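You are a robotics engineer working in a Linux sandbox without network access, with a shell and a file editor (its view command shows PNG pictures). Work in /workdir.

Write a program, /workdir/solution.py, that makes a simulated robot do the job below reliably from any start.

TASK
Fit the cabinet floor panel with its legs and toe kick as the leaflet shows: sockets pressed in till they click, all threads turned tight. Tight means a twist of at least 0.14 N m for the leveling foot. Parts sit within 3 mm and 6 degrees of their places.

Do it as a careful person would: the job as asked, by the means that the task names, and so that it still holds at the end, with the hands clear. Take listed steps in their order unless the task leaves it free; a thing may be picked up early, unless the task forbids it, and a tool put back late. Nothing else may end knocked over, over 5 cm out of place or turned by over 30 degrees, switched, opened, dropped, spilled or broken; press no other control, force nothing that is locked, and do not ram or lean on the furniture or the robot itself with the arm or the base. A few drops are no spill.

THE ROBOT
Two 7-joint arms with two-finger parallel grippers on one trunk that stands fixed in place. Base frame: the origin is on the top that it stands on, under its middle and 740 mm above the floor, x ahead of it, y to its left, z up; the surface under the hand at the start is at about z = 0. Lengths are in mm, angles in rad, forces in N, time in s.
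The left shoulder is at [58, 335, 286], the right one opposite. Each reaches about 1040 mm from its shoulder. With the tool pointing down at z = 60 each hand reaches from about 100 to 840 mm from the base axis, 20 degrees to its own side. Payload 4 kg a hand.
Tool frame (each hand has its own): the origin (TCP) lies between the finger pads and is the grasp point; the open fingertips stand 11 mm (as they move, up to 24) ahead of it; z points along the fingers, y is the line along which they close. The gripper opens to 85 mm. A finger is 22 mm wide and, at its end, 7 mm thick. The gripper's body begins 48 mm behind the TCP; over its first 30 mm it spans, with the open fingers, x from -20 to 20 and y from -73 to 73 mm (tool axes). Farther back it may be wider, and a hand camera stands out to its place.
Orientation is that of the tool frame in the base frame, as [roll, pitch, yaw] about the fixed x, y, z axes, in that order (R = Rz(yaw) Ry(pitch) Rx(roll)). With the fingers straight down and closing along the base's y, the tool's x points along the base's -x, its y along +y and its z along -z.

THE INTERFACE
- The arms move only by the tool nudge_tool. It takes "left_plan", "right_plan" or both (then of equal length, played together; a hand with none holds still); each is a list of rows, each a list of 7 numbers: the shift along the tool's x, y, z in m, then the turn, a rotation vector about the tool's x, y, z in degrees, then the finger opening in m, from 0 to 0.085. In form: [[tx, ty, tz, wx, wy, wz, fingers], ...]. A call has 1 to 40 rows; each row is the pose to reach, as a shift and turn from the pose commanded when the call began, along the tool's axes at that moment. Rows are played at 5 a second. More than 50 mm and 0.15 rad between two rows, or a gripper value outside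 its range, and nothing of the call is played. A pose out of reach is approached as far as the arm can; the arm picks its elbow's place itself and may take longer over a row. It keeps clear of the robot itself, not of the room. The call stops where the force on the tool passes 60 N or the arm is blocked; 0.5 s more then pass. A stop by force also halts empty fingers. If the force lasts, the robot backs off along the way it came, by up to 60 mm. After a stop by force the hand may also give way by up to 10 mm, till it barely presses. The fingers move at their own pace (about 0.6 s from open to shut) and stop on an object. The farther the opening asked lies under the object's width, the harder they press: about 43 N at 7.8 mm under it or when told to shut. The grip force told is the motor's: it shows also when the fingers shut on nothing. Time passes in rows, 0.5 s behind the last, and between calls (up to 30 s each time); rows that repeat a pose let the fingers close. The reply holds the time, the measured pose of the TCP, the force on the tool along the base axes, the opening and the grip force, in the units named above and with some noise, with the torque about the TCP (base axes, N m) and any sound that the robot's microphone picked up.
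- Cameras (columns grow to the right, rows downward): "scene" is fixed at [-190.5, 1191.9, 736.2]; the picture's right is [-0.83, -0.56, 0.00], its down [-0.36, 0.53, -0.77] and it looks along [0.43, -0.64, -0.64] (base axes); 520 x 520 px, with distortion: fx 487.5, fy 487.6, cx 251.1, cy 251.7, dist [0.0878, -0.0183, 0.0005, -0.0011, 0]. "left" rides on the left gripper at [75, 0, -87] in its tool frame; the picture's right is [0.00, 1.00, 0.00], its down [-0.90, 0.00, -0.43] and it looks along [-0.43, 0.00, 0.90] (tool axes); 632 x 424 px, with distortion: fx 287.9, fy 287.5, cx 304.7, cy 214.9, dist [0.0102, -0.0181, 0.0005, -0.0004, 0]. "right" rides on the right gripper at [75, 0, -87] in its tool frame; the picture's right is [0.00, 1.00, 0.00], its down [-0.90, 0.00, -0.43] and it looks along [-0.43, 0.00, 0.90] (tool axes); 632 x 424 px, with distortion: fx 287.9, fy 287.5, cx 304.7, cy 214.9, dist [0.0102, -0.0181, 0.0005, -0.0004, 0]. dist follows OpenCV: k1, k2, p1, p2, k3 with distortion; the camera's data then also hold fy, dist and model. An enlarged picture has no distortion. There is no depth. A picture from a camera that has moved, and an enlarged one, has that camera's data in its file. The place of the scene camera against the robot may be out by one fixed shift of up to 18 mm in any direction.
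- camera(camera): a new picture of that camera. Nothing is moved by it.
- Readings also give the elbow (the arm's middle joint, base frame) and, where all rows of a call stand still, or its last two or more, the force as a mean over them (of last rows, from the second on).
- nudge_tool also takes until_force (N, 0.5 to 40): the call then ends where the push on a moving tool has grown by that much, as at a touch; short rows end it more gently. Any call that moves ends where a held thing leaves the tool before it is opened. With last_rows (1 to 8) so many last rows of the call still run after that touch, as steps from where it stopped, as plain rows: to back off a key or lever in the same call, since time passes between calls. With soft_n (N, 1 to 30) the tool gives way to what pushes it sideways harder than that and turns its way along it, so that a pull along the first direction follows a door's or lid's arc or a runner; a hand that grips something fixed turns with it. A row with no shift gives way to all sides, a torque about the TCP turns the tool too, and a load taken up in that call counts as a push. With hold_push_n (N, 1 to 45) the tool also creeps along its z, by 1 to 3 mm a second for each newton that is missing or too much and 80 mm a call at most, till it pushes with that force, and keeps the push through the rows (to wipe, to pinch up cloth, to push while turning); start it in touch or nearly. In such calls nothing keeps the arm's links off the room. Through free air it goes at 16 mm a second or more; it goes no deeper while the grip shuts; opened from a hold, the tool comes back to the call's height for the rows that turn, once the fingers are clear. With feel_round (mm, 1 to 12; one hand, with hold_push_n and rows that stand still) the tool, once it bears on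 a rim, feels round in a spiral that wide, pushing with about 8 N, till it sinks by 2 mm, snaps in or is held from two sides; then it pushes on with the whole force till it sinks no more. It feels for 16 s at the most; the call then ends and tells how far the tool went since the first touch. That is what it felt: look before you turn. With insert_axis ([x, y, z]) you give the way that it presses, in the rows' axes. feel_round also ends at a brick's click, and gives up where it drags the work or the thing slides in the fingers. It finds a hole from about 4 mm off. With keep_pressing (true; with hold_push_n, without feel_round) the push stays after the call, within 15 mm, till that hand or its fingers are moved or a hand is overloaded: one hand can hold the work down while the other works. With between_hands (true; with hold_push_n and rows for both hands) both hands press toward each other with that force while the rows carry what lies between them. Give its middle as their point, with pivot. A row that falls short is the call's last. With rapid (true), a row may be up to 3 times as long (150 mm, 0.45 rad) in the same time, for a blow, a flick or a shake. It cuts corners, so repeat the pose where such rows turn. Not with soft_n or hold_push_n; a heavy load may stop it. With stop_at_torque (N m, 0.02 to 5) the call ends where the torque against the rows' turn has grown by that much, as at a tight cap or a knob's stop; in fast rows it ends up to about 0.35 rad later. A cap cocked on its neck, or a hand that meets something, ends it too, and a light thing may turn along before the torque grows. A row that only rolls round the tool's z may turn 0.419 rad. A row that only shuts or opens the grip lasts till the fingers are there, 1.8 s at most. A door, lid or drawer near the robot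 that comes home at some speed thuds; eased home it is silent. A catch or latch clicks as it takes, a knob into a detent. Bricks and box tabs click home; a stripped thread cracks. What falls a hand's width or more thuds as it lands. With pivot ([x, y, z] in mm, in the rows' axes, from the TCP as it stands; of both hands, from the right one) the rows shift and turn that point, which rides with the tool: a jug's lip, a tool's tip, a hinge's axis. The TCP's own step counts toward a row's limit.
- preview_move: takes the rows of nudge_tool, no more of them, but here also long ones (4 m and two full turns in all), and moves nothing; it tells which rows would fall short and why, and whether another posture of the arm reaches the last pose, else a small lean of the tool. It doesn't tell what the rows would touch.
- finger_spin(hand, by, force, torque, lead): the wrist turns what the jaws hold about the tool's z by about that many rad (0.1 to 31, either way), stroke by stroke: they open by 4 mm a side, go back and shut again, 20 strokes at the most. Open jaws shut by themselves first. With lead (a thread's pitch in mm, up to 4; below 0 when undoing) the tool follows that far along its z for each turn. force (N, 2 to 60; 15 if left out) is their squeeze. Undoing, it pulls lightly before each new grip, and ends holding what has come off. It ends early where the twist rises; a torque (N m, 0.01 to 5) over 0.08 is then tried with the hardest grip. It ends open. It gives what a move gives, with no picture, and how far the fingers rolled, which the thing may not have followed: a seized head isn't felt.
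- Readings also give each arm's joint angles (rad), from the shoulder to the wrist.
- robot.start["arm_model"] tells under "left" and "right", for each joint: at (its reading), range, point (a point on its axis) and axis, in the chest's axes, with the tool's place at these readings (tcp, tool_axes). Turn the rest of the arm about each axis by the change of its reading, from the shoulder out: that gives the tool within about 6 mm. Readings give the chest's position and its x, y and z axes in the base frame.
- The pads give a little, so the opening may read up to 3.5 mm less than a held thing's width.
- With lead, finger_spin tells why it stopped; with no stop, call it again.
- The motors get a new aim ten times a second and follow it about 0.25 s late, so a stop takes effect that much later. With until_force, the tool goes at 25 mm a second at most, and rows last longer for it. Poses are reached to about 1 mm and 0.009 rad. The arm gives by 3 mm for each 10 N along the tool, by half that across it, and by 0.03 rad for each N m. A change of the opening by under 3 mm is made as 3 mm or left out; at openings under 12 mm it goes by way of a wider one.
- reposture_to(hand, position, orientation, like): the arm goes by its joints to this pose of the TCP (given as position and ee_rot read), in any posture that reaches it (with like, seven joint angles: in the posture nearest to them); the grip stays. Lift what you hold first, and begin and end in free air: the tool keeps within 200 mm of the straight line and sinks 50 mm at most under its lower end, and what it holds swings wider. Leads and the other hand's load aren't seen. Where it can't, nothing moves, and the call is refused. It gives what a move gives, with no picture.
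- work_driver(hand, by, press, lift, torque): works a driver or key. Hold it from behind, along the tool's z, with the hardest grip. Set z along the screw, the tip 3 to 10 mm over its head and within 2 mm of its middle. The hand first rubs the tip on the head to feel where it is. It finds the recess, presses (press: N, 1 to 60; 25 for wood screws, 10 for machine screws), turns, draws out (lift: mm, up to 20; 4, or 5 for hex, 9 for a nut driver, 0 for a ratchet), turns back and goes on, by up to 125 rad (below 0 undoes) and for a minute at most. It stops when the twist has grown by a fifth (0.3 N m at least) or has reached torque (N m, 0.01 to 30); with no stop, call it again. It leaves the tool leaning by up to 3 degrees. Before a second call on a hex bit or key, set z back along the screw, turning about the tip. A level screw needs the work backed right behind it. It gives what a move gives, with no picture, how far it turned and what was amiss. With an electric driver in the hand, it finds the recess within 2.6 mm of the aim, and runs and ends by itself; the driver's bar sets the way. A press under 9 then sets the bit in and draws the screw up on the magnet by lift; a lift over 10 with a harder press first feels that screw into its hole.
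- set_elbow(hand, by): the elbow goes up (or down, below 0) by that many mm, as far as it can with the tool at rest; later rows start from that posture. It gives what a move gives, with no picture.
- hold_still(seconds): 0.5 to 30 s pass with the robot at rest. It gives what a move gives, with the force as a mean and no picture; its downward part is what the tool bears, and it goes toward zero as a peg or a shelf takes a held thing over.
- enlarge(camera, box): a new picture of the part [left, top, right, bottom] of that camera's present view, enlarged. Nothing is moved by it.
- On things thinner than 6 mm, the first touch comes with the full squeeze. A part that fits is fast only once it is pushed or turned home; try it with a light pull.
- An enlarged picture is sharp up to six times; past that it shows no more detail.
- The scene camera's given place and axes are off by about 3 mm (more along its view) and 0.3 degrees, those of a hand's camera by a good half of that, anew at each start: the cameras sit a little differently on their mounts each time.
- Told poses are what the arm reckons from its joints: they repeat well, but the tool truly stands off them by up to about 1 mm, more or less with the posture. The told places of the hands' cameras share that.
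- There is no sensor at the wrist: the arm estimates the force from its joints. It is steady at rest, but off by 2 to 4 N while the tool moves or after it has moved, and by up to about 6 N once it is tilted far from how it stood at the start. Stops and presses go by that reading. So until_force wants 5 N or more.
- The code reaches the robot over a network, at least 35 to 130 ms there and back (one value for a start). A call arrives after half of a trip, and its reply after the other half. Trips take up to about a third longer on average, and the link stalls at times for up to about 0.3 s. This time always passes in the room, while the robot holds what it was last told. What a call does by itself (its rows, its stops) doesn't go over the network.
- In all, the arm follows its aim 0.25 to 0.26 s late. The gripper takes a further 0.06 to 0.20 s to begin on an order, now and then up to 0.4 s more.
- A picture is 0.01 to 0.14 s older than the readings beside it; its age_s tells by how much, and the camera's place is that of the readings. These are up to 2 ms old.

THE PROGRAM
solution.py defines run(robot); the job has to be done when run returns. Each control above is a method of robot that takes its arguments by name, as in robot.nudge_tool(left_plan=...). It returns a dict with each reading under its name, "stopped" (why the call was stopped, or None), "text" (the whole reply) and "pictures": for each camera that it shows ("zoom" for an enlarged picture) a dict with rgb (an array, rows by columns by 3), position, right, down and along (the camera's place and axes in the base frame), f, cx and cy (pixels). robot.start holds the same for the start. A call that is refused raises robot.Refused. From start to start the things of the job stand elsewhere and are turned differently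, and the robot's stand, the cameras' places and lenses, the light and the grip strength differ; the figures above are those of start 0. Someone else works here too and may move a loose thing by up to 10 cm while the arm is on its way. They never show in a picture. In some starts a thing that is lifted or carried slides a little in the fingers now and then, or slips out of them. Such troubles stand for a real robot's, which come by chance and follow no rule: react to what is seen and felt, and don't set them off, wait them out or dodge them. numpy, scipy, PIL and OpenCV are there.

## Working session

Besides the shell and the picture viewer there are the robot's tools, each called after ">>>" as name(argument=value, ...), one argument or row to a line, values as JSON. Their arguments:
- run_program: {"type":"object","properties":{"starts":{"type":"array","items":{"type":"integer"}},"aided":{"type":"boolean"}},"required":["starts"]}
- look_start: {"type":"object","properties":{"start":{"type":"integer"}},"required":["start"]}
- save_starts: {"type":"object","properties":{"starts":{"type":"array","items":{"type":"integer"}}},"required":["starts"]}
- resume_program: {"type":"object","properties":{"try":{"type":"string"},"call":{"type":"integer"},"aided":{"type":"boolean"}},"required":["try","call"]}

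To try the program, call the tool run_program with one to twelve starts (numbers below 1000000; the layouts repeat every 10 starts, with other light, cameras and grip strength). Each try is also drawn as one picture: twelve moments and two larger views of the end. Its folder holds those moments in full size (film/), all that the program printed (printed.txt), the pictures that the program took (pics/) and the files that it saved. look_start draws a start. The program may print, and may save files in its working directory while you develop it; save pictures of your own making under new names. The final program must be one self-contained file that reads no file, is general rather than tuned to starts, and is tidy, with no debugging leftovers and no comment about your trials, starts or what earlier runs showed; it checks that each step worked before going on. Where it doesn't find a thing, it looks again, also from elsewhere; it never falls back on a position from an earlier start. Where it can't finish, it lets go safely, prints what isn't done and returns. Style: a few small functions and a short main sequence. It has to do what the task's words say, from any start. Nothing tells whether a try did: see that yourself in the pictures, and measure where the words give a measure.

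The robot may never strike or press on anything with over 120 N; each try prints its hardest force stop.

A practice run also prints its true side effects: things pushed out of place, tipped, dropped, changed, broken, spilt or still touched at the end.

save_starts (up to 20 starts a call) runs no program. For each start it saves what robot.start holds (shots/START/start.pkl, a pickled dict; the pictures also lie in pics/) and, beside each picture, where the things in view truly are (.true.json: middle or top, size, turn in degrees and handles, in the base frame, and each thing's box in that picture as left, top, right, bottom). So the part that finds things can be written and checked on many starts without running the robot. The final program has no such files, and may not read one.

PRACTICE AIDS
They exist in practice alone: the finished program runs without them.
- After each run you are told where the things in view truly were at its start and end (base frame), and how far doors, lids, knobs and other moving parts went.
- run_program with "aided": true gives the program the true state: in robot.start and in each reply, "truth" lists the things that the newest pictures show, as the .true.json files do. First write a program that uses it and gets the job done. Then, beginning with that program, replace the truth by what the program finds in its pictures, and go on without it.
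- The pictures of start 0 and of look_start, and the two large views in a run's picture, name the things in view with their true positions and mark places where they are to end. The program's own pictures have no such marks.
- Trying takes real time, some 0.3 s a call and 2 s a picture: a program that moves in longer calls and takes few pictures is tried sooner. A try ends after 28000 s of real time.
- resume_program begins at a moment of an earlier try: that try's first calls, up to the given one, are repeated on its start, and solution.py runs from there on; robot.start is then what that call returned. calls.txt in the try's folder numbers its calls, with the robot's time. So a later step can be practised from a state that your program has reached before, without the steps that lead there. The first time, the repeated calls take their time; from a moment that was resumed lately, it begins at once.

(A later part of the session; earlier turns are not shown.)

>>> run_program(
  starts=[30,31,32,33,34,45,36,37,48,39],
  aided=true,
)

```text
start 30: the program ran to its end; ended at 5142 s after 2054 calls; force stops 0; side effects: none; picture: runs/026_start30/film.png
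truly, at the start (base frame, mm): cabinet floor panel middle [256.0, 536.0, 10.0], turned -88.0 degrees; cabinet leg middle [394.0, 165.0, 47.0], turned -41.0 degrees; cabinet leg middle [424.0, 575.0, 47.0], turned 86.0 degrees; cabinet leg middle [340.0, 286.0, 47.0], turned -98.0 degrees; cabinet leg middle [254.0, 306.0, 47.0], turned 91.0 degrees; toe kick middle [300.0, 749.0, 52.0], turned 0.0 degrees; leg socket middle [40.0, 790.0, 21.0], turned -139.0 degrees; leveling foot middle [52.0, 605.0, 16.0], turned 13.0 degrees; leg socket middle [229.0, 904.0, 21.0], turned 117.0 degrees; leveling foot middle [426.0, 247.0, 16.0], turned -131.0 degrees; leg socket middle [328.0, 919.0, 21.0], turned -34.0 degrees; leveling foot middle [218.0, 210.0, 16.0], turned 117.0 degrees; leg socket middle [543.0, 790.0, 21.0], turned -108.0 degrees; leveling foot middle [531.0, 202.0, 16.0], turned -32.0 degrees; leaflet middle [554.0, 520.0, 133.0], turned -90.0 degrees; wall tile middle [405.0, 67.0, 5.0], turned -89.0 degrees
truly, at the end (base frame, mm): cabinet floor panel middle [255.0, 539.0, 10.0], turned -88.0 degrees; cabinet leg middle [186.0, 642.0, 72.0], turned 42.0 degrees; cabinet leg middle [328.0, 647.0, 72.0], turned -54.0 degrees; cabinet leg middle [335.0, 436.0, 75.0], turned -70.0 degrees; cabinet leg middle [193.0, 432.0, 72.0], turned 122.0 degrees; toe kick middle [176.0, 537.0, 65.0], turned -88.0 degrees; leg socket middle [335.0, 437.0, 29.0], turned -37.0 degrees; leveling foot middle [164.0, 346.0, 16.0], turned 118.0 degrees; leg socket middle [328.0, 647.0, 29.0], turned -168.0 degrees; leveling foot middle [328.0, 647.0, 115.0], turned 140.0 degrees; leg socket middle [186.0, 642.0, 29.0], turned -40.0 degrees; leveling foot middle [218.0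, 210.0, 16.0], turned 117.0 degrees; leveling foot middle [186.0, 642.0, 115.0], turned -124.0 degrees
Looking again: test drop of a socket.
Looking again: a part slipped out of the fingers.
Looking again: a socket was set down to be gripped anew.
Looking again: a socket was set down to be gripped anew.
Looking again: test drop of a leg.
Looking again: a leg was set down to be gripped anew.
Looking again: a foot did not run down its thread.
Looking again: a foot was set down to be gripped anew.
Looking again: a foot was set down to be gripped anew.
Looking again: a foot was set down to be gripped anew.
Looking again: a foot did not run down its thread.
Looking again: the panel is not where it was seen.
Looking again: a foot was set down to be gripped anew.
Looking again: a foot was set down to be gripped anew.
Looking again: a foot did not run down its thread.
Looking again: a foot was set down to be gripped anew.
Looking again: a foot did not run down its thread.
Looking again: a foot was set down to be gripped anew.
Looking again: a foot was set down to be gripped anew.
Looking again: a foot was set down to be gripped anew.
Looking again: a foot was set down to be gripped anew.
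Looking again: a part slipped out of the fingers.
Looking again: a foot was set down to be gripped anew.
Looking again: a foot did not run down its thread.
Looking again: the right arm found no way.
Looking again: the right arm found no way.
Looking again: the right arm found no way.
Looking again: the right arm found no way.
Looking again: the right arm found no way.
Looking again: the right arm found no way.
Looking again: the right arm found no way.
Looking again: the right arm found no way.
Looking again: the right arm found no way.
Looking again: the right arm found no way.
Looking again: the right arm found no way.
Looking again: the right arm found no way.
Looking again: the right arm found no way.
Looking again: the right arm found no way.
Looking again: the right arm found no way.
Looking again: the right arm found no way.
Not done: 2 x foot to fit, 2 x foot to tighten.

start 31: the program ran to its end; ended at 1319 s after 571 calls; force stops 0; side effects: none; picture: runs/026_start31/film.png
truly, at the start (base frame, mm): cabinet floor panel middle [342.0, 93.0, 10.0], turned -92.0 degrees; cabinet leg middle [125.0, 48.0, 47.0], turned -108.0 degrees; cabinet leg middle [382.0, -270.0, 47.0], turned -125.0 degrees; cabinet leg middle [210.0, -259.0, 47.0], turned 54.0 degrees; cabinet leg middle [564.0, -250.0, 47.0], turned 47.0 degrees; toe kick middle [350.0, 299.0, 52.0], turned 0.0 degrees; leg socket middle [569.0, 337.0, 21.0], turned -106.0 degrees; leveling foot middle [126.0, -186.0, 16.0], turned -57.0 degrees; leg socket middle [170.0, 432.0, 21.0], turned -172.0 degrees; leveling foot middle [113.0, -50.0, 16.0], turned 137.0 degrees; leg socket middle [456.0, 446.0, 21.0], turned -55.0 degrees; leveling foot middle [444.0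, -147.0, 16.0], turned -63.0 degrees; leg socket middle [283.0, 470.0, 21.0], turned 112.0 degrees; leveling foot middle [301.0, -180.0, 16.0], turned -136.0 degrees; bumper tin middle [425.0, 585.0, 10.0], turned -90.0 degrees; wax carton middle [357.0, 585.0, 9.0], turned -88.0 degrees
truly, at the end (base frame, mm): cabinet floor panel middle [342.0, 93.0, 10.0], turned -92.0 degrees; cabinet leg middle [422.0, 196.0, 72.0], turned -108.0 degrees; cabinet leg middle [414.0, -14.0, 72.0], turned -95.0 degrees; cabinet leg middle [272.0, -9.0, 72.0], turned 68.0 degrees; cabinet leg middle [279.0, 201.0, 75.0], turned 156.0 degrees; toe kick middle [349.0, 379.0, 22.0], turned 4.0 degrees; leg socket middle [272.0, -10.0, 29.0], turned 135.0 degrees; leveling foot middle [126.0, -186.0, 16.0], turned -57.0 degrees; leg socket middle [422.0, 195.0, 29.0], turned 68.0 degrees; leveling foot middle [113.0, -50.0, 16.0], turned 137.0 degrees; leg socket middle [280.0, 200.0, 29.0], turned -160.0 degrees; leveling foot middle [360.0, -155.0, 16.0], turned -28.0 degrees; leg socket middle [414.0, -15.0, 29.0], turned 36.0 degrees; leveling foot middle [301.0, -180.0, 16.0], turned -136.0 degrees; teal box middle [140.0, 800.0, 2.0], turned -90.0 degrees; teal box right side middle [140.0, 679.0, 2.0], turned to 0.0 degrees (shut 90.0, open 0.0)
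truly, parts that move: teal box right side turns from 90 (shut) to 0 (open) degrees: 0 at the start, 0 to 0 on the way, 0 at the end; teal box lid turns from 90 (shut) to 0 (open) degrees: 0 at the start, 0 to 0 on the way, 0 at the end; teal box back wall turns from 90 (shut) to 0 (open) degrees: -0 at the start, -0 to -0 on the way, -0 at the end; teal box front wall turns from 90 (shut) to 0 (open) degrees: -0 at the start, -0 to -0 on the way, -0 at the end; teal box left lid wing turns from 90 (shut) to 0 (open) degrees: 0 at the start, 0 to 0 on the way, 0 at the end; teal box lid flap turns from 90 (shut) to 0 (open) degrees: 0 at the start, 0 to 0 on the way, 0 at the end; teal box left back ear turns from 90 (shut) to 0 (open) degrees: 0 at the start, 0 to 0 on the way, 0 at the end
Looking again: test drop of a socket.
Looking again: a socket was set down to be gripped anew.
Looking again: a socket was set down to be gripped anew.
Looking again: a leg is not where it was seen.
Looking again: test drop of a leg.
Looking again: a leg was set down to be gripped anew.
Looking again: a leg was set down to be gripped anew.
Looking again: a part slipped out of the fingers.
Looking again: a toe kick is not where it was seen.
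Giving up: the toe kick is nowhere to be seen.
Not done: 4 x foot to fit, the toe kick to fit, 4 x foot to tighten.

start 32: the program ran to its end; ended at 1268 s after 548 calls; force stops 0; side effects: none; picture: runs/026_start32/film.png
truly, at the start (base frame, mm): cabinet floor panel middle [317.0, -6.0, 10.0], turned -91.0 degrees; cabinet leg middle [339.0, -395.0, 47.0], turned 149.0 degrees; cabinet leg middle [148.0, -111.0, 47.0], turned -30.0 degrees; cabinet leg middle [471.0, 27.0, 47.0], turned 9.0 degrees; cabinet leg middle [211.0, -223.0, 47.0], turned 140.0 degrees; toe kick middle [350.0, 199.0, 52.0], turned 0.0 degrees; leg socket middle [176.0, 344.0, 21.0], turned 140.0 degrees; leveling foot middle [191.0, -335.0, 16.0], turned -164.0 degrees; leg socket middle [381.0, 296.0, 21.0], turned -25.0 degrees; leveling foot middle [324.0, -263.0, 16.0], turned -81.0 degrees; leg socket middle [481.0, 290.0, 21.0], turned -155.0 degrees; leveling foot middle [457.0, -276.0, 16.0], turned -111.0 degrees; leg socket middle [420.0, 385.0, 21.0], turned -105.0 degrees; leveling foot middle [418.0, -376.0, 16.0], turned -161.0 degrees; bumper tin middle [425.0, 485.0, 10.0], turned -90.0 degrees; wax carton middle [357.0, 485.0, 9.0], turned -88.0 degrees
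truly, at the end (base frame, mm): cabinet floor panel middle [316.0, -11.0, 10.0], turned -90.0 degrees; cabinet leg middle [392.0, -116.0, 72.0], turned 173.0 degrees; cabinet leg middle [250.0, -116.0, 75.0], turned -125.0 degrees; cabinet leg middle [251.0, 95.0, 72.0], turned 13.0 degrees; toe kick middle [236.0, -11.0, 65.0], turned -90.0 degrees; leg socket middle [250.0, -116.0, 29.0], turned 36.0 degrees; leveling foot middle [191.0, -335.0, 16.0], turned -164.0 degrees; leg socket middle [392.0, -116.0, 29.0], turned -12.0 degrees; leveling foot middle [324.0, -263.0, 16.0], turned -81.0 degrees; leveling foot middle [392.0, -116.0, 115.0], turned -165.0 degrees; leg socket middle [251.0, 94.0, 29.0], turned 166.0 degrees; leveling foot middle [253.0, -12.0, 40.0], turned -168.0 degrees; teal box middle [140.0, 700.0, 2.0], turned -90.0 degrees; teal box left side middle [140.0, 821.0, 2.0], turned to 0.0 degrees (shut 90.0, open 0.0); teal box front wall middle [29.0, 700.0, 2.0], turned to -0.0 degrees (shut 90.0, open 0.0); teal box back wall middle [252.0, 700.0, 2.0], turned to -0.0 degrees (shut 90.0, open 0.0)
truly, parts that move: teal box left side turns from 90 (shut) to 0 (open) degrees: 0 at the start, 0 to 0 on the way, 0 at the end; teal box right lid wing turns from 90 (shut) to 0 (open) degrees: 0 at the start, 0 to 0 on the way, 0 at the end; teal box left lid wing turns from 90 (shut) to 0 (open) degrees: 0 at the start, 0 to 0 on the way, 0 at the end; teal box front wall turns from 90 (shut) to 0 (open) degrees: -0 at the start, -0 to -0 on the way, -0 at the end; teal box back wall turns from 90 (shut) to 0 (open) degrees: -0 at the start, -0 to -0 on the way, -0 at the end; teal box left back ear turns from 90 (shut) to 0 (open) degrees: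 0 at the start, 0 to 0 on the way, 0 at the end; teal box lid turns from 90 (shut) to 0 (open) degrees: 0 at the start, 0 to 0 on the way, 0 at the end
Looking again: a socket is not where it was seen.
Looking again: test drop of a socket.
Looking again: a socket was set down to be gripped anew.
Looking again: test drop of a leg.
Looking again: a leg was set down to be gripped anew.
Looking again: a leg was set down to be gripped anew.
Looking again: a foot did not run down its thread.
Giving up: a foot is out of reach.
Not done: 3 x foot to fit, 3 x foot to tighten.

start 33: the program ran to its end; ended at 2145 s after 933 calls; force stops 0; side effects: none; picture: runs/026_start33/film.png
truly, at the start (base frame, mm): cabinet floor panel middle [364.0, -22.0, 10.0], turned -89.0 degrees; cabinet leg middle [453.0, -227.0, 47.0], turned 119.0 degrees; cabinet leg middle [371.0, -223.0, 47.0], turned -89.0 degrees; cabinet leg middle [541.0, -335.0, 47.0], turned -61.0 degrees; cabinet leg middle [202.0, -213.0, 47.0], turned -81.0 degrees; toe kick middle [350.0, 199.0, 52.0], turned 0.0 degrees; leg socket middle [280.0, 283.0, 21.0], turned 103.0 degrees; leveling foot middle [156.0, 10.0, 16.0], turned -127.0 degrees; leg socket middle [387.0, 312.0, 21.0], turned -177.0 degrees; leveling foot middle [268.0, -271.0, 16.0], turned -94.0 degrees; leg socket middle [168.0, 335.0, 21.0], turned -147.0 degrees; leveling foot middle [314.0, -348.0, 16.0], turned 84.0 degrees; leg socket middle [572.0, 312.0, 21.0], turned -94.0 degrees; leveling foot middle [390.0, -349.0, 16.0], turned -103.0 degrees; leaflet middle [604.0, -30.0, 133.0], turned -90.0 degrees; wall tile middle [455.0, -483.0, 5.0], turned -89.0 degrees
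truly, at the end (base frame, mm): cabinet floor panel middle [364.0, -21.0, 10.0], turned -89.0 degrees; cabinet leg middle [301.0, -127.0, 72.0], turned 37.0 degrees; cabinet leg middle [443.0, -124.0, 72.0], turned -80.0 degrees; cabinet leg middle [295.0, 83.0, 72.0], turned -34.0 degrees; cabinet leg middle [438.0, 86.0, 72.0], turned -62.0 degrees; toe kick middle [284.0, -23.0, 65.0], turned -88.0 degrees; leg socket middle [443.0, -124.0, 29.0], turned 73.0 degrees; leveling foot middle [295.0, 83.0, 115.0], turned 155.0 degrees; leg socket middle [295.0, 82.0, 29.0], turned 122.0 degrees; leveling foot middle [438.0, 86.0, 115.0], turned -69.0 degrees; leg socket middle [301.0, -127.0, 29.0], turned -87.0 degrees; leveling foot middle [301.0, -127.0, 115.0], turned -69.0 degrees; leg socket middle [437.0, 86.0, 29.0], turned -162.0 degrees; leveling foot middle [443.0, -124.0, 115.0], turned -80.0 degrees; teal box middle [140.0, 700.0, 2.0], turned -90.0 degrees; teal box left side middle [140.0, 821.0, 2.0], turned to 0.0 degrees (shut 90.0, open 0.0)
truly, parts that move: teal box left side turns from 90 (shut) to 0 (open) degrees: 0 at the start, 0 to 0 on the way, 0 at the end; teal box front wall turns from 90 (shut) to 0 (open) degrees: -0 at the start, -0 to -0 on the way, -0 at the end; teal box back wall turns from 90 (shut) to 0 (open) degrees: -0 at the start, -0 to -0 on the way, -0 at the end; teal box right lid wing turns from 90 (shut) to 0 (open) degrees: 0 at the start, 0 to 0 on the way, 0 at the end; teal box left lid wing turns from 90 (shut) to 0 (open) degrees: 0 at the start, 0 to 0 on the way, 0 at the end; teal box left back ear turns from 90 (shut) to 0 (open) degrees: 0 at the start, 0 to 0 on the way, 0 at the end; teal box lid turns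 from 90 (shut) to 0 (open) degrees: 0 at the start, 0 to 0 on the way, 0 at the end
Looking again: test drop of a socket.
Looking again: a socket was set down to be gripped anew.
Looking again: a socket was set down to be gripped anew.
Looking again: test drop of a leg.
Looking again: a leg was set down to be gripped anew.
Looking again: a leg was set down to be gripped anew.
Looking again: a foot is not where it was seen.
Looking again: test drop of a foot.
Looking again: a foot was set down to be gripped anew.
Looking again: the right arm found no way.
Looking again: a foot was set down to be gripped anew.
Done.

start 34: the program ran to its end; ended at 499 s after 207 calls; force stops 0; side effects: none; picture: runs/026_start34/film.png
truly, at the start (base frame, mm): cabinet floor panel middle [355.0, -42.0, 10.0], turned -83.0 degrees; cabinet leg middle [105.0, -179.0, 47.0], turned 24.0 degrees; cabinet leg middle [478.0, -369.0, 47.0], turned 155.0 degrees; cabinet leg middle [180.0, -160.0, 47.0], turned 149.0 degrees; cabinet leg middle [156.0, -276.0, 47.0], turned 10.0 degrees; toe kick middle [350.0, 199.0, 52.0], turned 0.0 degrees; leg socket middle [355.0, 360.0, 21.0], turned -14.0 degrees; leveling foot middle [222.0, -280.0, 16.0], turned -19.0 degrees; leg socket middle [113.0, 194.0, 21.0], turned -170.0 degrees; leveling foot middle [402.0, -303.0, 16.0], turned 93.0 degrees; leg socket middle [432.0, 279.0, 21.0], turned 5.0 degrees; leveling foot middle [325.0, -290.0, 16.0], turned 119.0 degrees; leg socket middle [458.0, 360.0, 21.0], turned 87.0 degrees; leveling foot middle [328.0, -381.0, 16.0], turned 110.0 degrees; leaflet middle [604.0, -30.0, 133.0], turned -90.0 degrees; bumper tin middle [425.0, 485.0, 10.0], turned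 -90.0 degrees
truly, at the end (base frame, mm): cabinet floor panel middle [355.0, -42.0, 10.0], turned -83.0 degrees; cabinet leg middle [105.0, -179.0, 47.0], turned 24.0 degrees; cabinet leg middle [478.0, -369.0, 47.0], turned 155.0 degrees; cabinet leg middle [180.0, -160.0, 47.0], turned 149.0 degrees; cabinet leg middle [156.0, -276.0, 47.0], turned 10.0 degrees; toe kick middle [350.0, 199.0, 52.0], turned 0.0 degrees; leg socket middle [418.0, 71.0, 29.0], turned -59.0 degrees; leveling foot middle [222.0, -280.0, 16.0], turned -19.0 degrees; leg socket middle [443.0, -137.0, 29.0], turned 70.0 degrees; leveling foot middle [402.0, -303.0, 16.0], turned 93.0 degrees; leg socket middle [402.0, 127.0, 34.0], turned 19.0 degrees; leveling foot middle [325.0, -290.0, 16.0], turned 119.0 degrees; leg socket middle [277.0, 54.0, 29.0], turned -19.0 degrees; leveling foot middle [328.0, -381.0, 16.0], turned 110.0 degrees; wall tile middle [215.0, -617.0, 5.0], turned -88.0 degrees; teal box right side middle [140.0, 579.0, 2.0], turned to 0.0 degrees (shut 90.0, open 0.0)
truly, parts that move: teal box back wall turns from 90 (shut) to 0 (open) degrees: -0 at the start, -0 to -0 on the way, -0 at the end; teal box right side turns from 90 (shut) to 0 (open) degrees: 0 at the start, 0 to 0 on the way, 0 at the end; teal box front wall turns from 90 (shut) to 0 (open) degrees: -0 at the start, -0 to -0 on the way, -0 at the end; teal box right lid wing turns from 90 (shut) to 0 (open) degrees: 0 at the start, 0 to 0 on the way, 0 at the end; teal box lid turns from 90 (shut) to 0 (open) degrees: 0 at the start, 0 to 0 on the way, 0 at the end; teal box left lid wing turns from 90 (shut) to 0 (open) degrees: 0 at the start, 0 to 0 on the way, 0 at the end; teal box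 left side turns from 90 (shut) to 0 (open) degrees: 0 at the start, 0 to 0 on the way, 0 at the end; teal box right back ear turns from 90 (shut) to 0 (open) degrees: 0 at the start, 0 to 0 on the way, 0 at the end
Looking again: test drop of a socket.
Looking again: a socket is not where it was seen.
Giving up: a socket is nowhere to be seen.
Not done: 1 x socket to fit, 4 x leg to fit, 4 x foot to fit, the toe kick to fit, 4 x foot to tighten.

start 45: the program ran to its end; ended at 4862 s after 1923 calls; force stops 0; side effects: none; picture: runs/026_start45/film.png
truly, at the start (base frame, mm): cabinet floor panel middle [339.0, -61.0, 10.0], turned -90.0 degrees; cabinet leg middle [337.0, -308.0, 47.0], turned -17.0 degrees; cabinet leg middle [261.0, -305.0, 47.0], turned -103.0 degrees; cabinet leg middle [202.0, -374.0, 47.0], turned 72.0 degrees; cabinet leg middle [434.0, -253.0, 47.0], turned 136.0 degrees; toe kick middle [350.0, 199.0, 52.0], turned 0.0 degrees; leg socket middle [177.0, 322.0, 21.0], turned 149.0 degrees; leveling foot middle [155.0, -151.0, 16.0], turned 107.0 degrees; leg socket middle [145.0, -18.0, 21.0], turned 25.0 degrees; leveling foot middle [367.0, -376.0, 16.0], turned 105.0 degrees; leg socket middle [334.0, 338.0, 21.0], turned 150.0 degrees; leveling foot middle [65.0, -160.0, 16.0], turned -153.0 degrees; leg socket middle [542.0, 308.0, 21.0], turned 165.0 degrees; leveling foot middle [530.0, -335.0, 16.0], turned -56.0 degrees; leaflet middle [604.0, -30.0, 133.0], turned -90.0 degrees; wall tile middle [455.0, -483.0, 5.0], turned -89.0 degrees
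truly, at the end (base frame, mm): cabinet floor panel middle [339.0, -62.0, 10.0], turned -90.0 degrees; cabinet leg middle [415.0, -168.0, 72.0], turned 9.0 degrees; cabinet leg middle [272.0, -167.0, 75.0], turned -106.0 degrees; cabinet leg middle [273.0, 42.0, 72.0], turned 131.0 degrees; cabinet leg middle [415.0, 43.0, 72.0], turned 166.0 degrees; toe kick middle [259.0, -63.0, 65.0], turned -90.0 degrees; leg socket middle [415.0, -167.0, 29.0], turned 137.0 degrees; leveling foot middle [172.0, -182.0, 16.0], turned 92.0 degrees; leg socket middle [273.0, -167.0, 29.0], turned 25.0 degrees; leveling foot middle [367.0, -376.0, 16.0], turned 105.0 degrees; leg socket middle [415.0, 43.0, 29.0], turned 105.0 degrees; leveling foot middle [72.0, 130.0, 16.0], turned 4.0 degrees; leg socket middle [273.0, 43.0, 29.0], turned 149.0 degrees; leveling foot middle [530.0, -335.0, 16.0], turned -56.0 degrees; teal box middle [140.0, 700.0, 2.0], turned -90.0 degrees; teal box left side middle [140.0, 821.0, 2.0], turned to 0.0 degrees (shut 90.0, open 0.0)
truly, parts that move: teal box left side turns from 90 (shut) to 0 (open) degrees: 0 at the start, 0 to 0 on the way, 0 at the end; teal box right lid wing turns from 90 (shut) to 0 (open) degrees: 0 at the start, 0 to 0 on the way, 0 at the end; teal box left back ear turns from 90 (shut) to 0 (open) degrees: 0 at the start, 0 to 0 on the way, 0 at the end; teal box left lid wing turns from 90 (shut) to 0 (open) degrees: 0 at the start, 0 to 0 on the way, 0 at the end; teal box front wall turns from 90 (shut) to 0 (open) degrees: -0 at the start, -0 to -0 on the way, -0 at the end; teal box back wall turns from 90 (shut) to 0 (open) degrees: -0 at the start, -0 to -0 on the way, -0 at the end
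Looking again: test drop of a socket.
Looking again: a socket was set down to be gripped anew.
Looking again: a socket was set down to be gripped anew.
Looking again: test drop of a leg.
Looking again: a leg was set down to be gripped anew.
Looking again: a part slipped out of the fingers.
Looking again: the fingers did not shut on a leg.
Looking again: the fingers did not shut on a leg.
Looking again: a leg was set down to be gripped anew.
Looking again: a leg was set down to be gripped anew.
Looking again: test drop of a foot.
Looking again: a part slipped out of the fingers.
Looking again: the left arm found no way.
Looking again: the left arm found no way.
Looking again: the left arm found no way.
Looking again: the left arm found no way.
Looking again: the left arm found no way.
Looking again: the left arm found no way.
Looking again: the left arm found no way.
Looking again: the left arm found no way.
Looking again: the left arm found no way.
Looking again: the left arm found no way.
Looking again: the left arm found no way.
Looking again: the left arm found no way.
Looking again: the left arm found no way.
Looking again: the left arm found no way.
Looking again: the left arm found no way.
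Looking again: the left arm found no way.
Looking again: the left arm found no way.
Looking again: the left arm found no way.
Looking again: the left arm found no way.
Looking again: the left arm found no way.
Looking again: the left arm found no way.
Looking again: the left arm found no way.
Looking again: the left arm found no way.
Looking again: the left arm found no way.
Looking again: the left arm found no way.
Looking again: the left arm found no way.
Looking again: the left arm found no way.
Looking again: the left arm found no way.
Not done: 4 x foot to fit, 4 x foot to tighten.

start 36: the program ran to its end; ended at 1646 s after 704 calls; force stops 0; side effects: none; picture: runs/026_start36/film.png
truly, at the start (base frame, mm): cabinet floor panel middle [333.0, 199.0, 10.0], turned -91.0 degrees; cabinet leg middle [127.0, 192.0, 47.0], turned 7.0 degrees; cabinet leg middle [430.0, -32.0, 47.0], turned 51.0 degrees; cabinet leg middle [244.0, 2.0, 47.0], turned 29.0 degrees; cabinet leg middle [328.0, -39.0, 47.0], turned 95.0 degrees; toe kick middle [350.0, 399.0, 52.0], turned 0.0 degrees; leg socket middle [278.0, 516.0, 21.0], turned 178.0 degrees; leveling foot middle [103.0, -162.0, 16.0], turned -63.0 degrees; leg socket middle [401.0, 594.0, 21.0], turned 7.0 degrees; leveling foot middle [249.0, -139.0, 16.0], turned 161.0 degrees; leg socket middle [397.0, 479.0, 21.0], turned -180.0 degrees; leveling foot middle [108.0, 14.0, 16.0], turned -23.0 degrees; leg socket middle [504.0, 534.0, 21.0], turned -116.0 degrees; leveling foot middle [592.0, -103.0, 16.0], turned 28.0 degrees; wax carton middle [357.0, 685.0, 9.0], turned -88.0 degrees; bumper tin middle [425.0, 685.0, 10.0], turned -90.0 degrees
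truly, at the end (base frame, mm): cabinet floor panel middle [333.0, 198.0, 10.0], turned -91.0 degrees; cabinet leg middle [269.0, 304.0, 72.0], turned 21.0 degrees; cabinet leg middle [265.0, 94.0, 72.0], turned 51.0 degrees; cabinet leg middle [407.0, 91.0, 72.0], turned 38.0 degrees; cabinet leg middle [412.0, 301.0, 75.0], turned -45.0 degrees; toe kick middle [254.0, 199.0, 65.0], turned -91.0 degrees; leg socket middle [407.0, 91.0, 29.0], turned 103.0 degrees; leveling foot middle [499.0, 600.0, 21.0], turned -134.0 degrees; leg socket middle [265.0, 95.0, 29.0], turned -98.0 degrees; leveling foot middle [407.0, 91.0, 115.0], turned -175.0 degrees; leg socket middle [269.0, 305.0, 29.0], turned 45.0 degrees; leveling foot middle [108.0, 14.0, 16.0], turned -23.0 degrees; leg socket middle [411.0, 301.0, 29.0], turned -145.0 degrees; leveling foot middle [592.0, -103.0, 16.0], turned 28.0 degrees; teal box right side middle [140.0, 779.0, 2.0], turned to 0.0 degrees (shut 90.0, open 0.0); teal box right front ear middle [28.0, 779.0, 2.0], turned to -0.0 degrees (shut 90.0, open 0.0)
truly, parts that move: teal box right side turns from 90 (shut) to 0 (open) degrees: 0 at the start, 0 to 0 on the way, 0 at the end; teal box right lid wing turns from 90 (shut) to 0 (open) degrees: 0 at the start, 0 to 0 on the way, 0 at the end; teal box lid turns from 90 (shut) to 0 (open) degrees: 0 at the start, 0 to 0 on the way, 0 at the end; teal box right front ear turns from 90 (shut) to 0 (open) degrees: -0 at the start, -0 to -0 on the way, -0 at the end
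Looking again: test drop of a socket.
Looking again: a socket was set down to be gripped anew.
Looking again: test drop of a leg.
Looking again: a leg was set down to be gripped anew.
Looking again: the left arm found no way.
Looking again: a leg was set down to be gripped anew.
Looking again: a foot did not run down its thread.
Looking again: a foot was set down to be gripped anew.
Looking again: a foot was set down to be gripped anew.
Looking again: a foot did not run down its thread.
Looking again: the fingers did not shut on a foot.
Giving up: a foot is out of reach.
Not done: 3 x foot to fit, 3 x foot to tighten.

start 37: the program ran to its end; ended at 1472 s after 661 calls; force stops 0; side effects: none; picture: runs/026_start37/film.png
truly, at the start (base frame, mm): cabinet floor panel middle [320.0, 167.0, 10.0], turned -89.0 degrees; cabinet leg middle [104.0, -35.0, 47.0], turned 143.0 degrees; cabinet leg middle [189.0, -29.0, 47.0], turned 3.0 degrees; cabinet leg middle [152.0, 98.0, 47.0], turned 8.0 degrees; cabinet leg middle [469.0, -136.0, 47.0], turned 96.0 degrees; toe kick middle [350.0, 399.0, 52.0], turned 0.0 degrees; leg socket middle [252.0, 492.0, 21.0], turned 24.0 degrees; leveling foot middle [37.0, -109.0, 16.0], turned 52.0 degrees; leg socket middle [102.0, 514.0, 21.0], turned 50.0 degrees; leveling foot middle [229.0, -97.0, 16.0], turned 61.0 degrees; leg socket middle [316.0, 580.0, 21.0], turned 175.0 degrees; leveling foot middle [400.0, -82.0, 16.0], turned 66.0 degrees; leg socket middle [580.0, 446.0, 21.0], turned 9.0 degrees; leveling foot middle [566.0, -118.0, 16.0], turned -63.0 degrees; bumper tin middle [425.0, 685.0, 10.0], turned -90.0 degrees; leaflet middle [604.0, 170.0, 133.0], turned -90.0 degrees
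truly, at the end (base frame, mm): cabinet floor panel middle [320.0, 167.0, 10.0], turned -89.0 degrees; cabinet leg middle [253.0, 271.0, 72.0], turned 125.0 degrees; cabinet leg middle [395.0, 273.0, 72.0], turned -57.0 degrees; cabinet leg middle [398.0, 63.0, 72.0], turned 99.0 degrees; cabinet leg middle [256.0, 61.0, 72.0], turned 108.0 degrees; toe kick middle [241.0, 166.0, 65.0], turned -89.0 degrees; leg socket middle [394.0, 273.0, 29.0], turned -65.0 degrees; leveling foot middle [253.0, 271.0, 115.0], turned 104.0 degrees; leg socket middle [252.0, 271.0, 29.0], turned -54.0 degrees; leveling foot middle [395.0, 273.0, 115.0], turned 106.0 degrees; leg socket middle [398.0, 63.0, 29.0], turned -167.0 degrees; leveling foot middle [256.0, 61.0, 115.0], turned 16.0 degrees; leg socket middle [256.0, 61.0, 29.0], turned 178.0 degrees; leveling foot middle [398.0, 63.0, 115.0], turned 118.0 degrees; teal box right side middle [140.0, 779.0, 2.0], turned to 0.0 degrees (shut 90.0, open 0.0); teal box right front ear middle [28.0, 779.0, 2.0], turned to -0.0 degrees (shut 90.0, open 0.0)
truly, parts that move: teal box right side turns from 90 (shut) to 0 (open) degrees: 0 at the start, 0 to 0 on the way, 0 at the end; teal box right front ear turns from 90 (shut) to 0 (open) degrees: -0 at the start, -0 to -0 on the way, -0 at the end; teal box right lid wing turns from 90 (shut) to 0 (open) degrees: 0 at the start, 0 to 0 on the way, 0 at the end; teal box lid turns from 90 (shut) to 0 (open) degrees: 0 at the start, 0 to 0 on the way, 0 at the end
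Looking again: test drop of a socket.
Looking again: test drop of a leg.
Looking again: a leg was set down to be gripped anew.
Looking again: test drop of a foot.
Done.

start 48: the program ran to its end; ended at 2260 s after 1172 calls; force stops 0; side effects: none; picture: runs/026_start48/film.png
truly, at the start (base frame, mm): cabinet floor panel middle [308.0, 377.0, 10.0], turned -93.0 degrees; cabinet leg middle [254.0, 163.0, 47.0], turned 150.0 degrees; cabinet leg middle [403.0, 17.0, 47.0], turned 15.0 degrees; cabinet leg middle [570.0, 117.0, 47.0], turned 17.0 degrees; cabinet leg middle [596.0, 47.0, 47.0], turned 26.0 degrees; toe kick middle [335.0, 584.0, 46.0], turned 180.0 degrees; leg socket middle [139.0, 682.0, 21.0], turned 5.0 degrees; leveling foot middle [499.0, 99.0, 16.0], turned 84.0 degrees; leg socket middle [229.0, 697.0, 21.0], turned 121.0 degrees; leveling foot middle [19.0, 174.0, 16.0], turned -71.0 degrees; leg socket middle [411.0, 779.0, 21.0], turned -121.0 degrees; leveling foot middle [190.0, 50.0, 16.0], turned -58.0 degrees; leg socket middle [548.0, 740.0, 21.0], turned -174.0 degrees; leveling foot middle [400.0, 156.0, 16.0], turned -136.0 degrees; wall tile middle [455.0, -83.0, 5.0], turned -89.0 degrees; wall tile middle [375.0, -83.0, 5.0], turned -88.0 degrees
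truly, at the end (base frame, mm): cabinet floor panel middle [308.0, 377.0, 10.0], turned -93.0 degrees; cabinet leg middle [378.0, 268.0, 72.0], turned 179.0 degrees; cabinet leg middle [390.0, 478.0, 72.0], turned 89.0 degrees; cabinet leg middle [248.0, 485.0, 72.0], turned 101.0 degrees; toe kick middle [334.0, 575.0, 27.0], turned 180.0 degrees; leg socket middle [248.0, 485.0, 29.0], turned -48.0 degrees; leg socket middle [237.0, 276.0, 29.0], turned 165.0 degrees; leveling foot middle [15.0, 173.0, 16.0], turned -69.0 degrees; leg socket middle [378.0, 268.0, 29.0], turned 179.0 degrees; leveling foot middle [190.0, 50.0, 16.0], turned -58.0 degrees; leg socket middle [390.0, 478.0, 29.0], turned 168.0 degrees; leveling foot middle [424.0, 149.0, 16.0], turned -127.0 degrees; hinge pack middle [215.0, 885.0, 11.0], turned -87.0 degrees; pin carton middle [290.0, 885.0, 10.0], turned -94.0 degrees; teal box right side middle [140.0, 979.0, 2.0], turned to 0.0 degrees (shut 90.0, open 0.0)
truly, parts that move: teal box right side turns from 90 (shut) to 0 (open) degrees: 0 at the start, 0 to 0 on the way, 0 at the end
Looking again: a part slipped out of the fingers.
Looking again: test drop of a leg.
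Looking again: the right arm found no way.
Looking again: the right arm found no way.
Looking again: the right arm found no way.
Looking again: the right arm found no way.
Looking again: the right arm found no way.
Looking again: the right arm found no way.
Looking again: the right arm found no way.
Looking again: the right arm found no way.
Looking again: the right arm found no way.
Looking again: the right arm found no way.
Looking again: the right arm found no way.
Looking again: the right arm found no way.
Looking again: the right arm found no way.
Looking again: the right arm found no way.
Looking again: the right arm found no way.
Looking again: the right arm found no way.
Looking again: the right arm found no way.
Looking again: the right arm found no way.
Looking again: the right arm found no way.
Looking again: the right arm found no way.
Looking again: the right arm found no way.
Looking again: the right arm found no way.
Looking again: the right arm found no way.
Looking again: the right arm found no way.
Looking again: the right arm found no way.
Looking again: the right arm found no way.
Looking again: the right arm found no way.
Looking again: the right arm found no way.
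Looking again: the right arm found no way.
Looking again: the right arm found no way.
Looking again: the right arm found no way.
Looking again: the right arm found no way.
Looking again: the right arm found no way.
Looking again: the right arm found no way.
Looking again: the right arm found no way.
Looking again: the right arm found no way.
Looking again: the right arm found no way.
Looking again: the right arm found no way.
Not done: 1 x leg to fit, 4 x foot to fit, the toe kick to fit, 4 x foot to tighten.

start 39: the program ran to its end; ended at 2328 s after 1199 calls; force stops 0; side effects: none; picture: runs/026_start39/film.png
truly, at the start (base frame, mm): cabinet floor panel middle [364.0, -23.0, 10.0], turned -93.0 degrees; cabinet leg middle [130.0, -223.0, 47.0], turned -62.0 degrees; cabinet leg middle [399.0, -274.0, 47.0], turned 82.0 degrees; cabinet leg middle [93.0, -83.0, 47.0], turned 90.0 degrees; cabinet leg middle [450.0, -226.0, 47.0], turned -3.0 degrees; toe kick middle [350.0, 199.0, 52.0], turned 0.0 degrees; leg socket middle [152.0, 357.0, 21.0], turned -82.0 degrees; leveling foot middle [218.0, -229.0, 16.0], turned 10.0 degrees; leg socket middle [143.0, 237.0, 21.0], turned 95.0 degrees; leveling foot middle [331.0, -268.0, 16.0], turned -141.0 degrees; leg socket middle [418.0, 303.0, 21.0], turned 41.0 degrees; leveling foot middle [273.0, -374.0, 16.0], turned 92.0 degrees; leg socket middle [601.0, 270.0, 21.0], turned 64.0 degrees; leveling foot middle [617.0, -311.0, 16.0], turned 111.0 degrees; leaflet middle [604.0, -30.0, 133.0], turned -90.0 degrees; bumper tin middle [425.0, 485.0, 10.0], turned -90.0 degrees
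truly, at the end (base frame, mm): 
truly, parts that move: teal box left side turns from 90 (shut) to 0 (open) degrees: 0 at the start, 0 to 0 on the way, 0 at the end; teal box right lid wing turns from 90 (shut) to 0 (open) degrees: 0 at the start, 0 to 0 on the way, 0 at the end; teal box left lid wing turns from 90 (shut) to 0 (open) degrees: 0 at the start, 0 to 0 on the way, 0 at the end; teal box front wall turns from 90 (shut) to 0 (open) degrees: -0 at the start, -0 to -0 on the way, -0 at the end; teal box lid turns from 90 (shut) to 0 (open) degrees: 0 at the start, 0 to 0 on the way, 0 at the end; teal box left back ear turns from 90 (shut) to 0 (open) degrees: 0 at the start, 0 to 0 on the way, 0 at the end; teal box right side turns from 90 (shut) to 0 (open) degrees: 0 at the start, 0 to 0 on the way, 0 at the end
Looking again: test drop of a socket.
Looking again: a socket is not where it was seen.
Looking again: the fingers did not shut on a socket.
Looking again: the fingers did not shut on a socket.
Looking again: a socket was set down to be gripped anew.
Looking again: test drop of a leg.
Looking again: a leg was set down to be gripped anew.
Looking again: the right arm found no way.
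Looking again: the right arm found no way.
Looking again: the right arm found no way.
Looking again: the right arm found no way.
Looking again: the right arm found no way.
Looking again: the right arm found no way.
Looking again: the right arm found no way.
Looking again: the right arm found no way.
Looking again: the right arm found no way.
Looking again: the right arm found no way.
Looking again: the right arm found no way.
Looking again: the right arm found no way.
Looking again: the right arm found no way.
Looking again: the right arm found no way.
Looking again: the right arm found no way.
Looking again: the right arm found no way.
Looking again: the right arm found no way.
Looking again: the right arm found no way.
Looking again: the right arm found no way.
Looking again: the right arm found no way.
Looking again: the right arm found no way.
Looking again: the right arm found no way.
Looking again: the right arm found no way.
Looking again: the right arm found no way.
Looking again: the right arm found no way.
Looking again: the right arm found no way.
Looking again: the right arm found no way.
Looking again: the right arm found no way.
Looking again: the right arm found no way.
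Looking again: the right arm found no way.
Looking again: the right arm found no way.
Looking again: the right arm found no way.
Looking again: the right arm found no way.
Not done: 4 x leg to fit, 4 x foot to fit, the toe kick to fit, 4 x foot to tighten.
```

```bash
cd /workdir; for s in 39 48 45 30; do echo == $s; n=$(grep -n "found no way" runs/026_start$s/log.txt | head -1 | cut -d: -f1); sed -n "$((n-6)),$((n+1))p" runs/026_start$s/log.txt | cut -c1-220; done; ls runs/026_start39 | grep -v "^d" | head; grep -n -i "refus" runs/026_start39/calls.txt | head -3 | cut -c1-400
```

```text
== 39
[718] plan_part leg[ 372.3 -319.5    0. ] yaw 66.0 tilt 90 right yaw -114 lean -10 cost 52.7 -> None [163.2 354.2  60.1] right yaw -30 lean 70 cost 90.0
[728] refine d097 0.54 leg[ 373.4 -314.9    0. ] yaw 73.0 tilt 90 moved [1.1 4.5]
[730] refine d098 0.50 leg[ 373.9 -314.6    0. ] yaw 73.0 tilt 90 moved [0.5 0.3]
[748] PRINT Looking again: a leg was set down to be gripped anew.
[791] find_kick toe kick[351.3 177.1   3. ] yaw 0.0 tilt 0.0
[791] guess_parts d106 0.72 leg[157.1 353.9   0. ], 0.54 leg[ 729.8 -329.9   -0. ] yaw 86.0 tilt 90, 0.51 leg[ 381.1 -722.1    0. ] yaw -3.0 tilt 90, 0.47 leg[ 248.4 -721.2   -0. ] yaw 180.0 tilt 90
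[804] PRINT Looking again: the right arm found no way.
[838] find_kick toe kick[351.3 177.3   3. ] yaw 0.5 tilt 0.0
== 48
[388] DROP leg [318.3 237.  199.7]
[388] truth after drop [('cabinet leg', [46, 225, 16], 90), ('toe kick', [334, 575, 27], 35)]
[388] PRINT Looking again: test drop of a leg.
[434] find_kick toe kick[318.5 622.    3. ] yaw 179.5 tilt 0.0
[434] guess_parts d055 0.91 foot[424.6 147.2  -0. ], 0.69 leg[ 45.2 227.2  -0. ] yaw 94.0 tilt 90, 0.63 leg[519.6 451.2  -0. ] yaw 90.0 tilt 90, 0.59 foot[478.4 571.    0. ] yaw 14.5 tilt 90, 0.59 foot[717.9 227.8   0. ]
[457] examine d057 0.92 foot[424.2 148.9  -0. ]
[471] PRINT Looking again: the right arm found no way.
[504] find_kick toe kick[313.9 621.9   3. ] yaw 179.5 tilt 0.0
== 45
[1498] guess_parts d182 0.81 foot[ 91.6 142.5  -0. ] yaw 0.0 tilt 180, 0.55 foot[722.6 845.4  -0. ] yaw 258.5 tilt 66, 0.53 foot[226.3 -55.4  19. ] yaw 180.0 tilt 66, 0.51 foot[627.6 548.7   0. ] yaw 154.5 tilt 90, 0.49 
[1523] examine d184 0.79 foot[ 92.6 143.   -0. ] yaw 0.0 tilt 180
[1523] find_parts 4 missing []
[1523] plan_part foot[ 92.6 143.   -0. ] yaw 0.0 tilt 180 left yaw -165 lean -40 cost 24.5 -> None [  59.7 -158.2   22.1] left yaw -180 lean 70 cost 87.6
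[1552] refine d185 0.77 foot[ 92.3 142.9  -0. ] yaw 0.0 tilt 180 moved [-0.3 -0.2]
[1554] refine d186 0.81 foot[ 92.1 142.6  -0. ] yaw 0.0 tilt 180 moved [-0.2 -0.2]
[1566] PRINT Looking again: the left arm found no way.
[1622] guess_parts d194 0.81 foot[ 91.3 142.4   0. ] yaw 0.0 tilt 180, 0.55 foot[226. -68.  19.] yaw 180.0 tilt 66, 0.52 foot[723.  845.8  -0. ] yaw 258.5 tilt 66, 0.51 foot[ 723.4 -189.8   -0. ] yaw 271.0 tilt 90
== 30
[3460] refine d390 0.11 foot[324.3 436.6 113. ] moved [-5.6  4.2]
[3460] PRINT Looking again: a foot did not run down its thread.
[3502] guess_parts d398 0.60 foot[ 723.7 -147.2   -0. ] yaw 79.0 tilt 66, 0.57 foot[646.7 341.5   0. ] yaw 263.5 tilt 90, 0.56 foot[ 700.1 -229.4   -0. ] yaw 230.0 tilt 90, 0.56 foot[173.9 352.4  -0. ] yaw 299.0 tilt 66,
[3525] examine d400 0.03 foot[ 698.1 -128.2    0. ]
[3546] examine d402 0.48 foot[674.9 352.6   0. ] yaw 180.5 tilt 90
[3567] examine d404 0.33 foot[ 679.5 -224.6   -0. ] yaw 180.0 tilt 90
[3576] PRINT Looking again: the right arm found no way.
[3612] guess_parts d412 0.60 foot[ 723.5 -146.5   -0. ] yaw 77.5 tilt 66, 0.58 foot[163.6 348.6   0. ] yaw 0.0 tilt 180, 0.57 foot[646.6 341.4   0. ] yaw 264.0 tilt 90, 0.56 foot[ 700.6 -228.5    0. ] yaw 226.0 tilt 90, 
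calls.txt
film
film.png
log.txt
moves.txt
pics
printed.txt
solution.py
```

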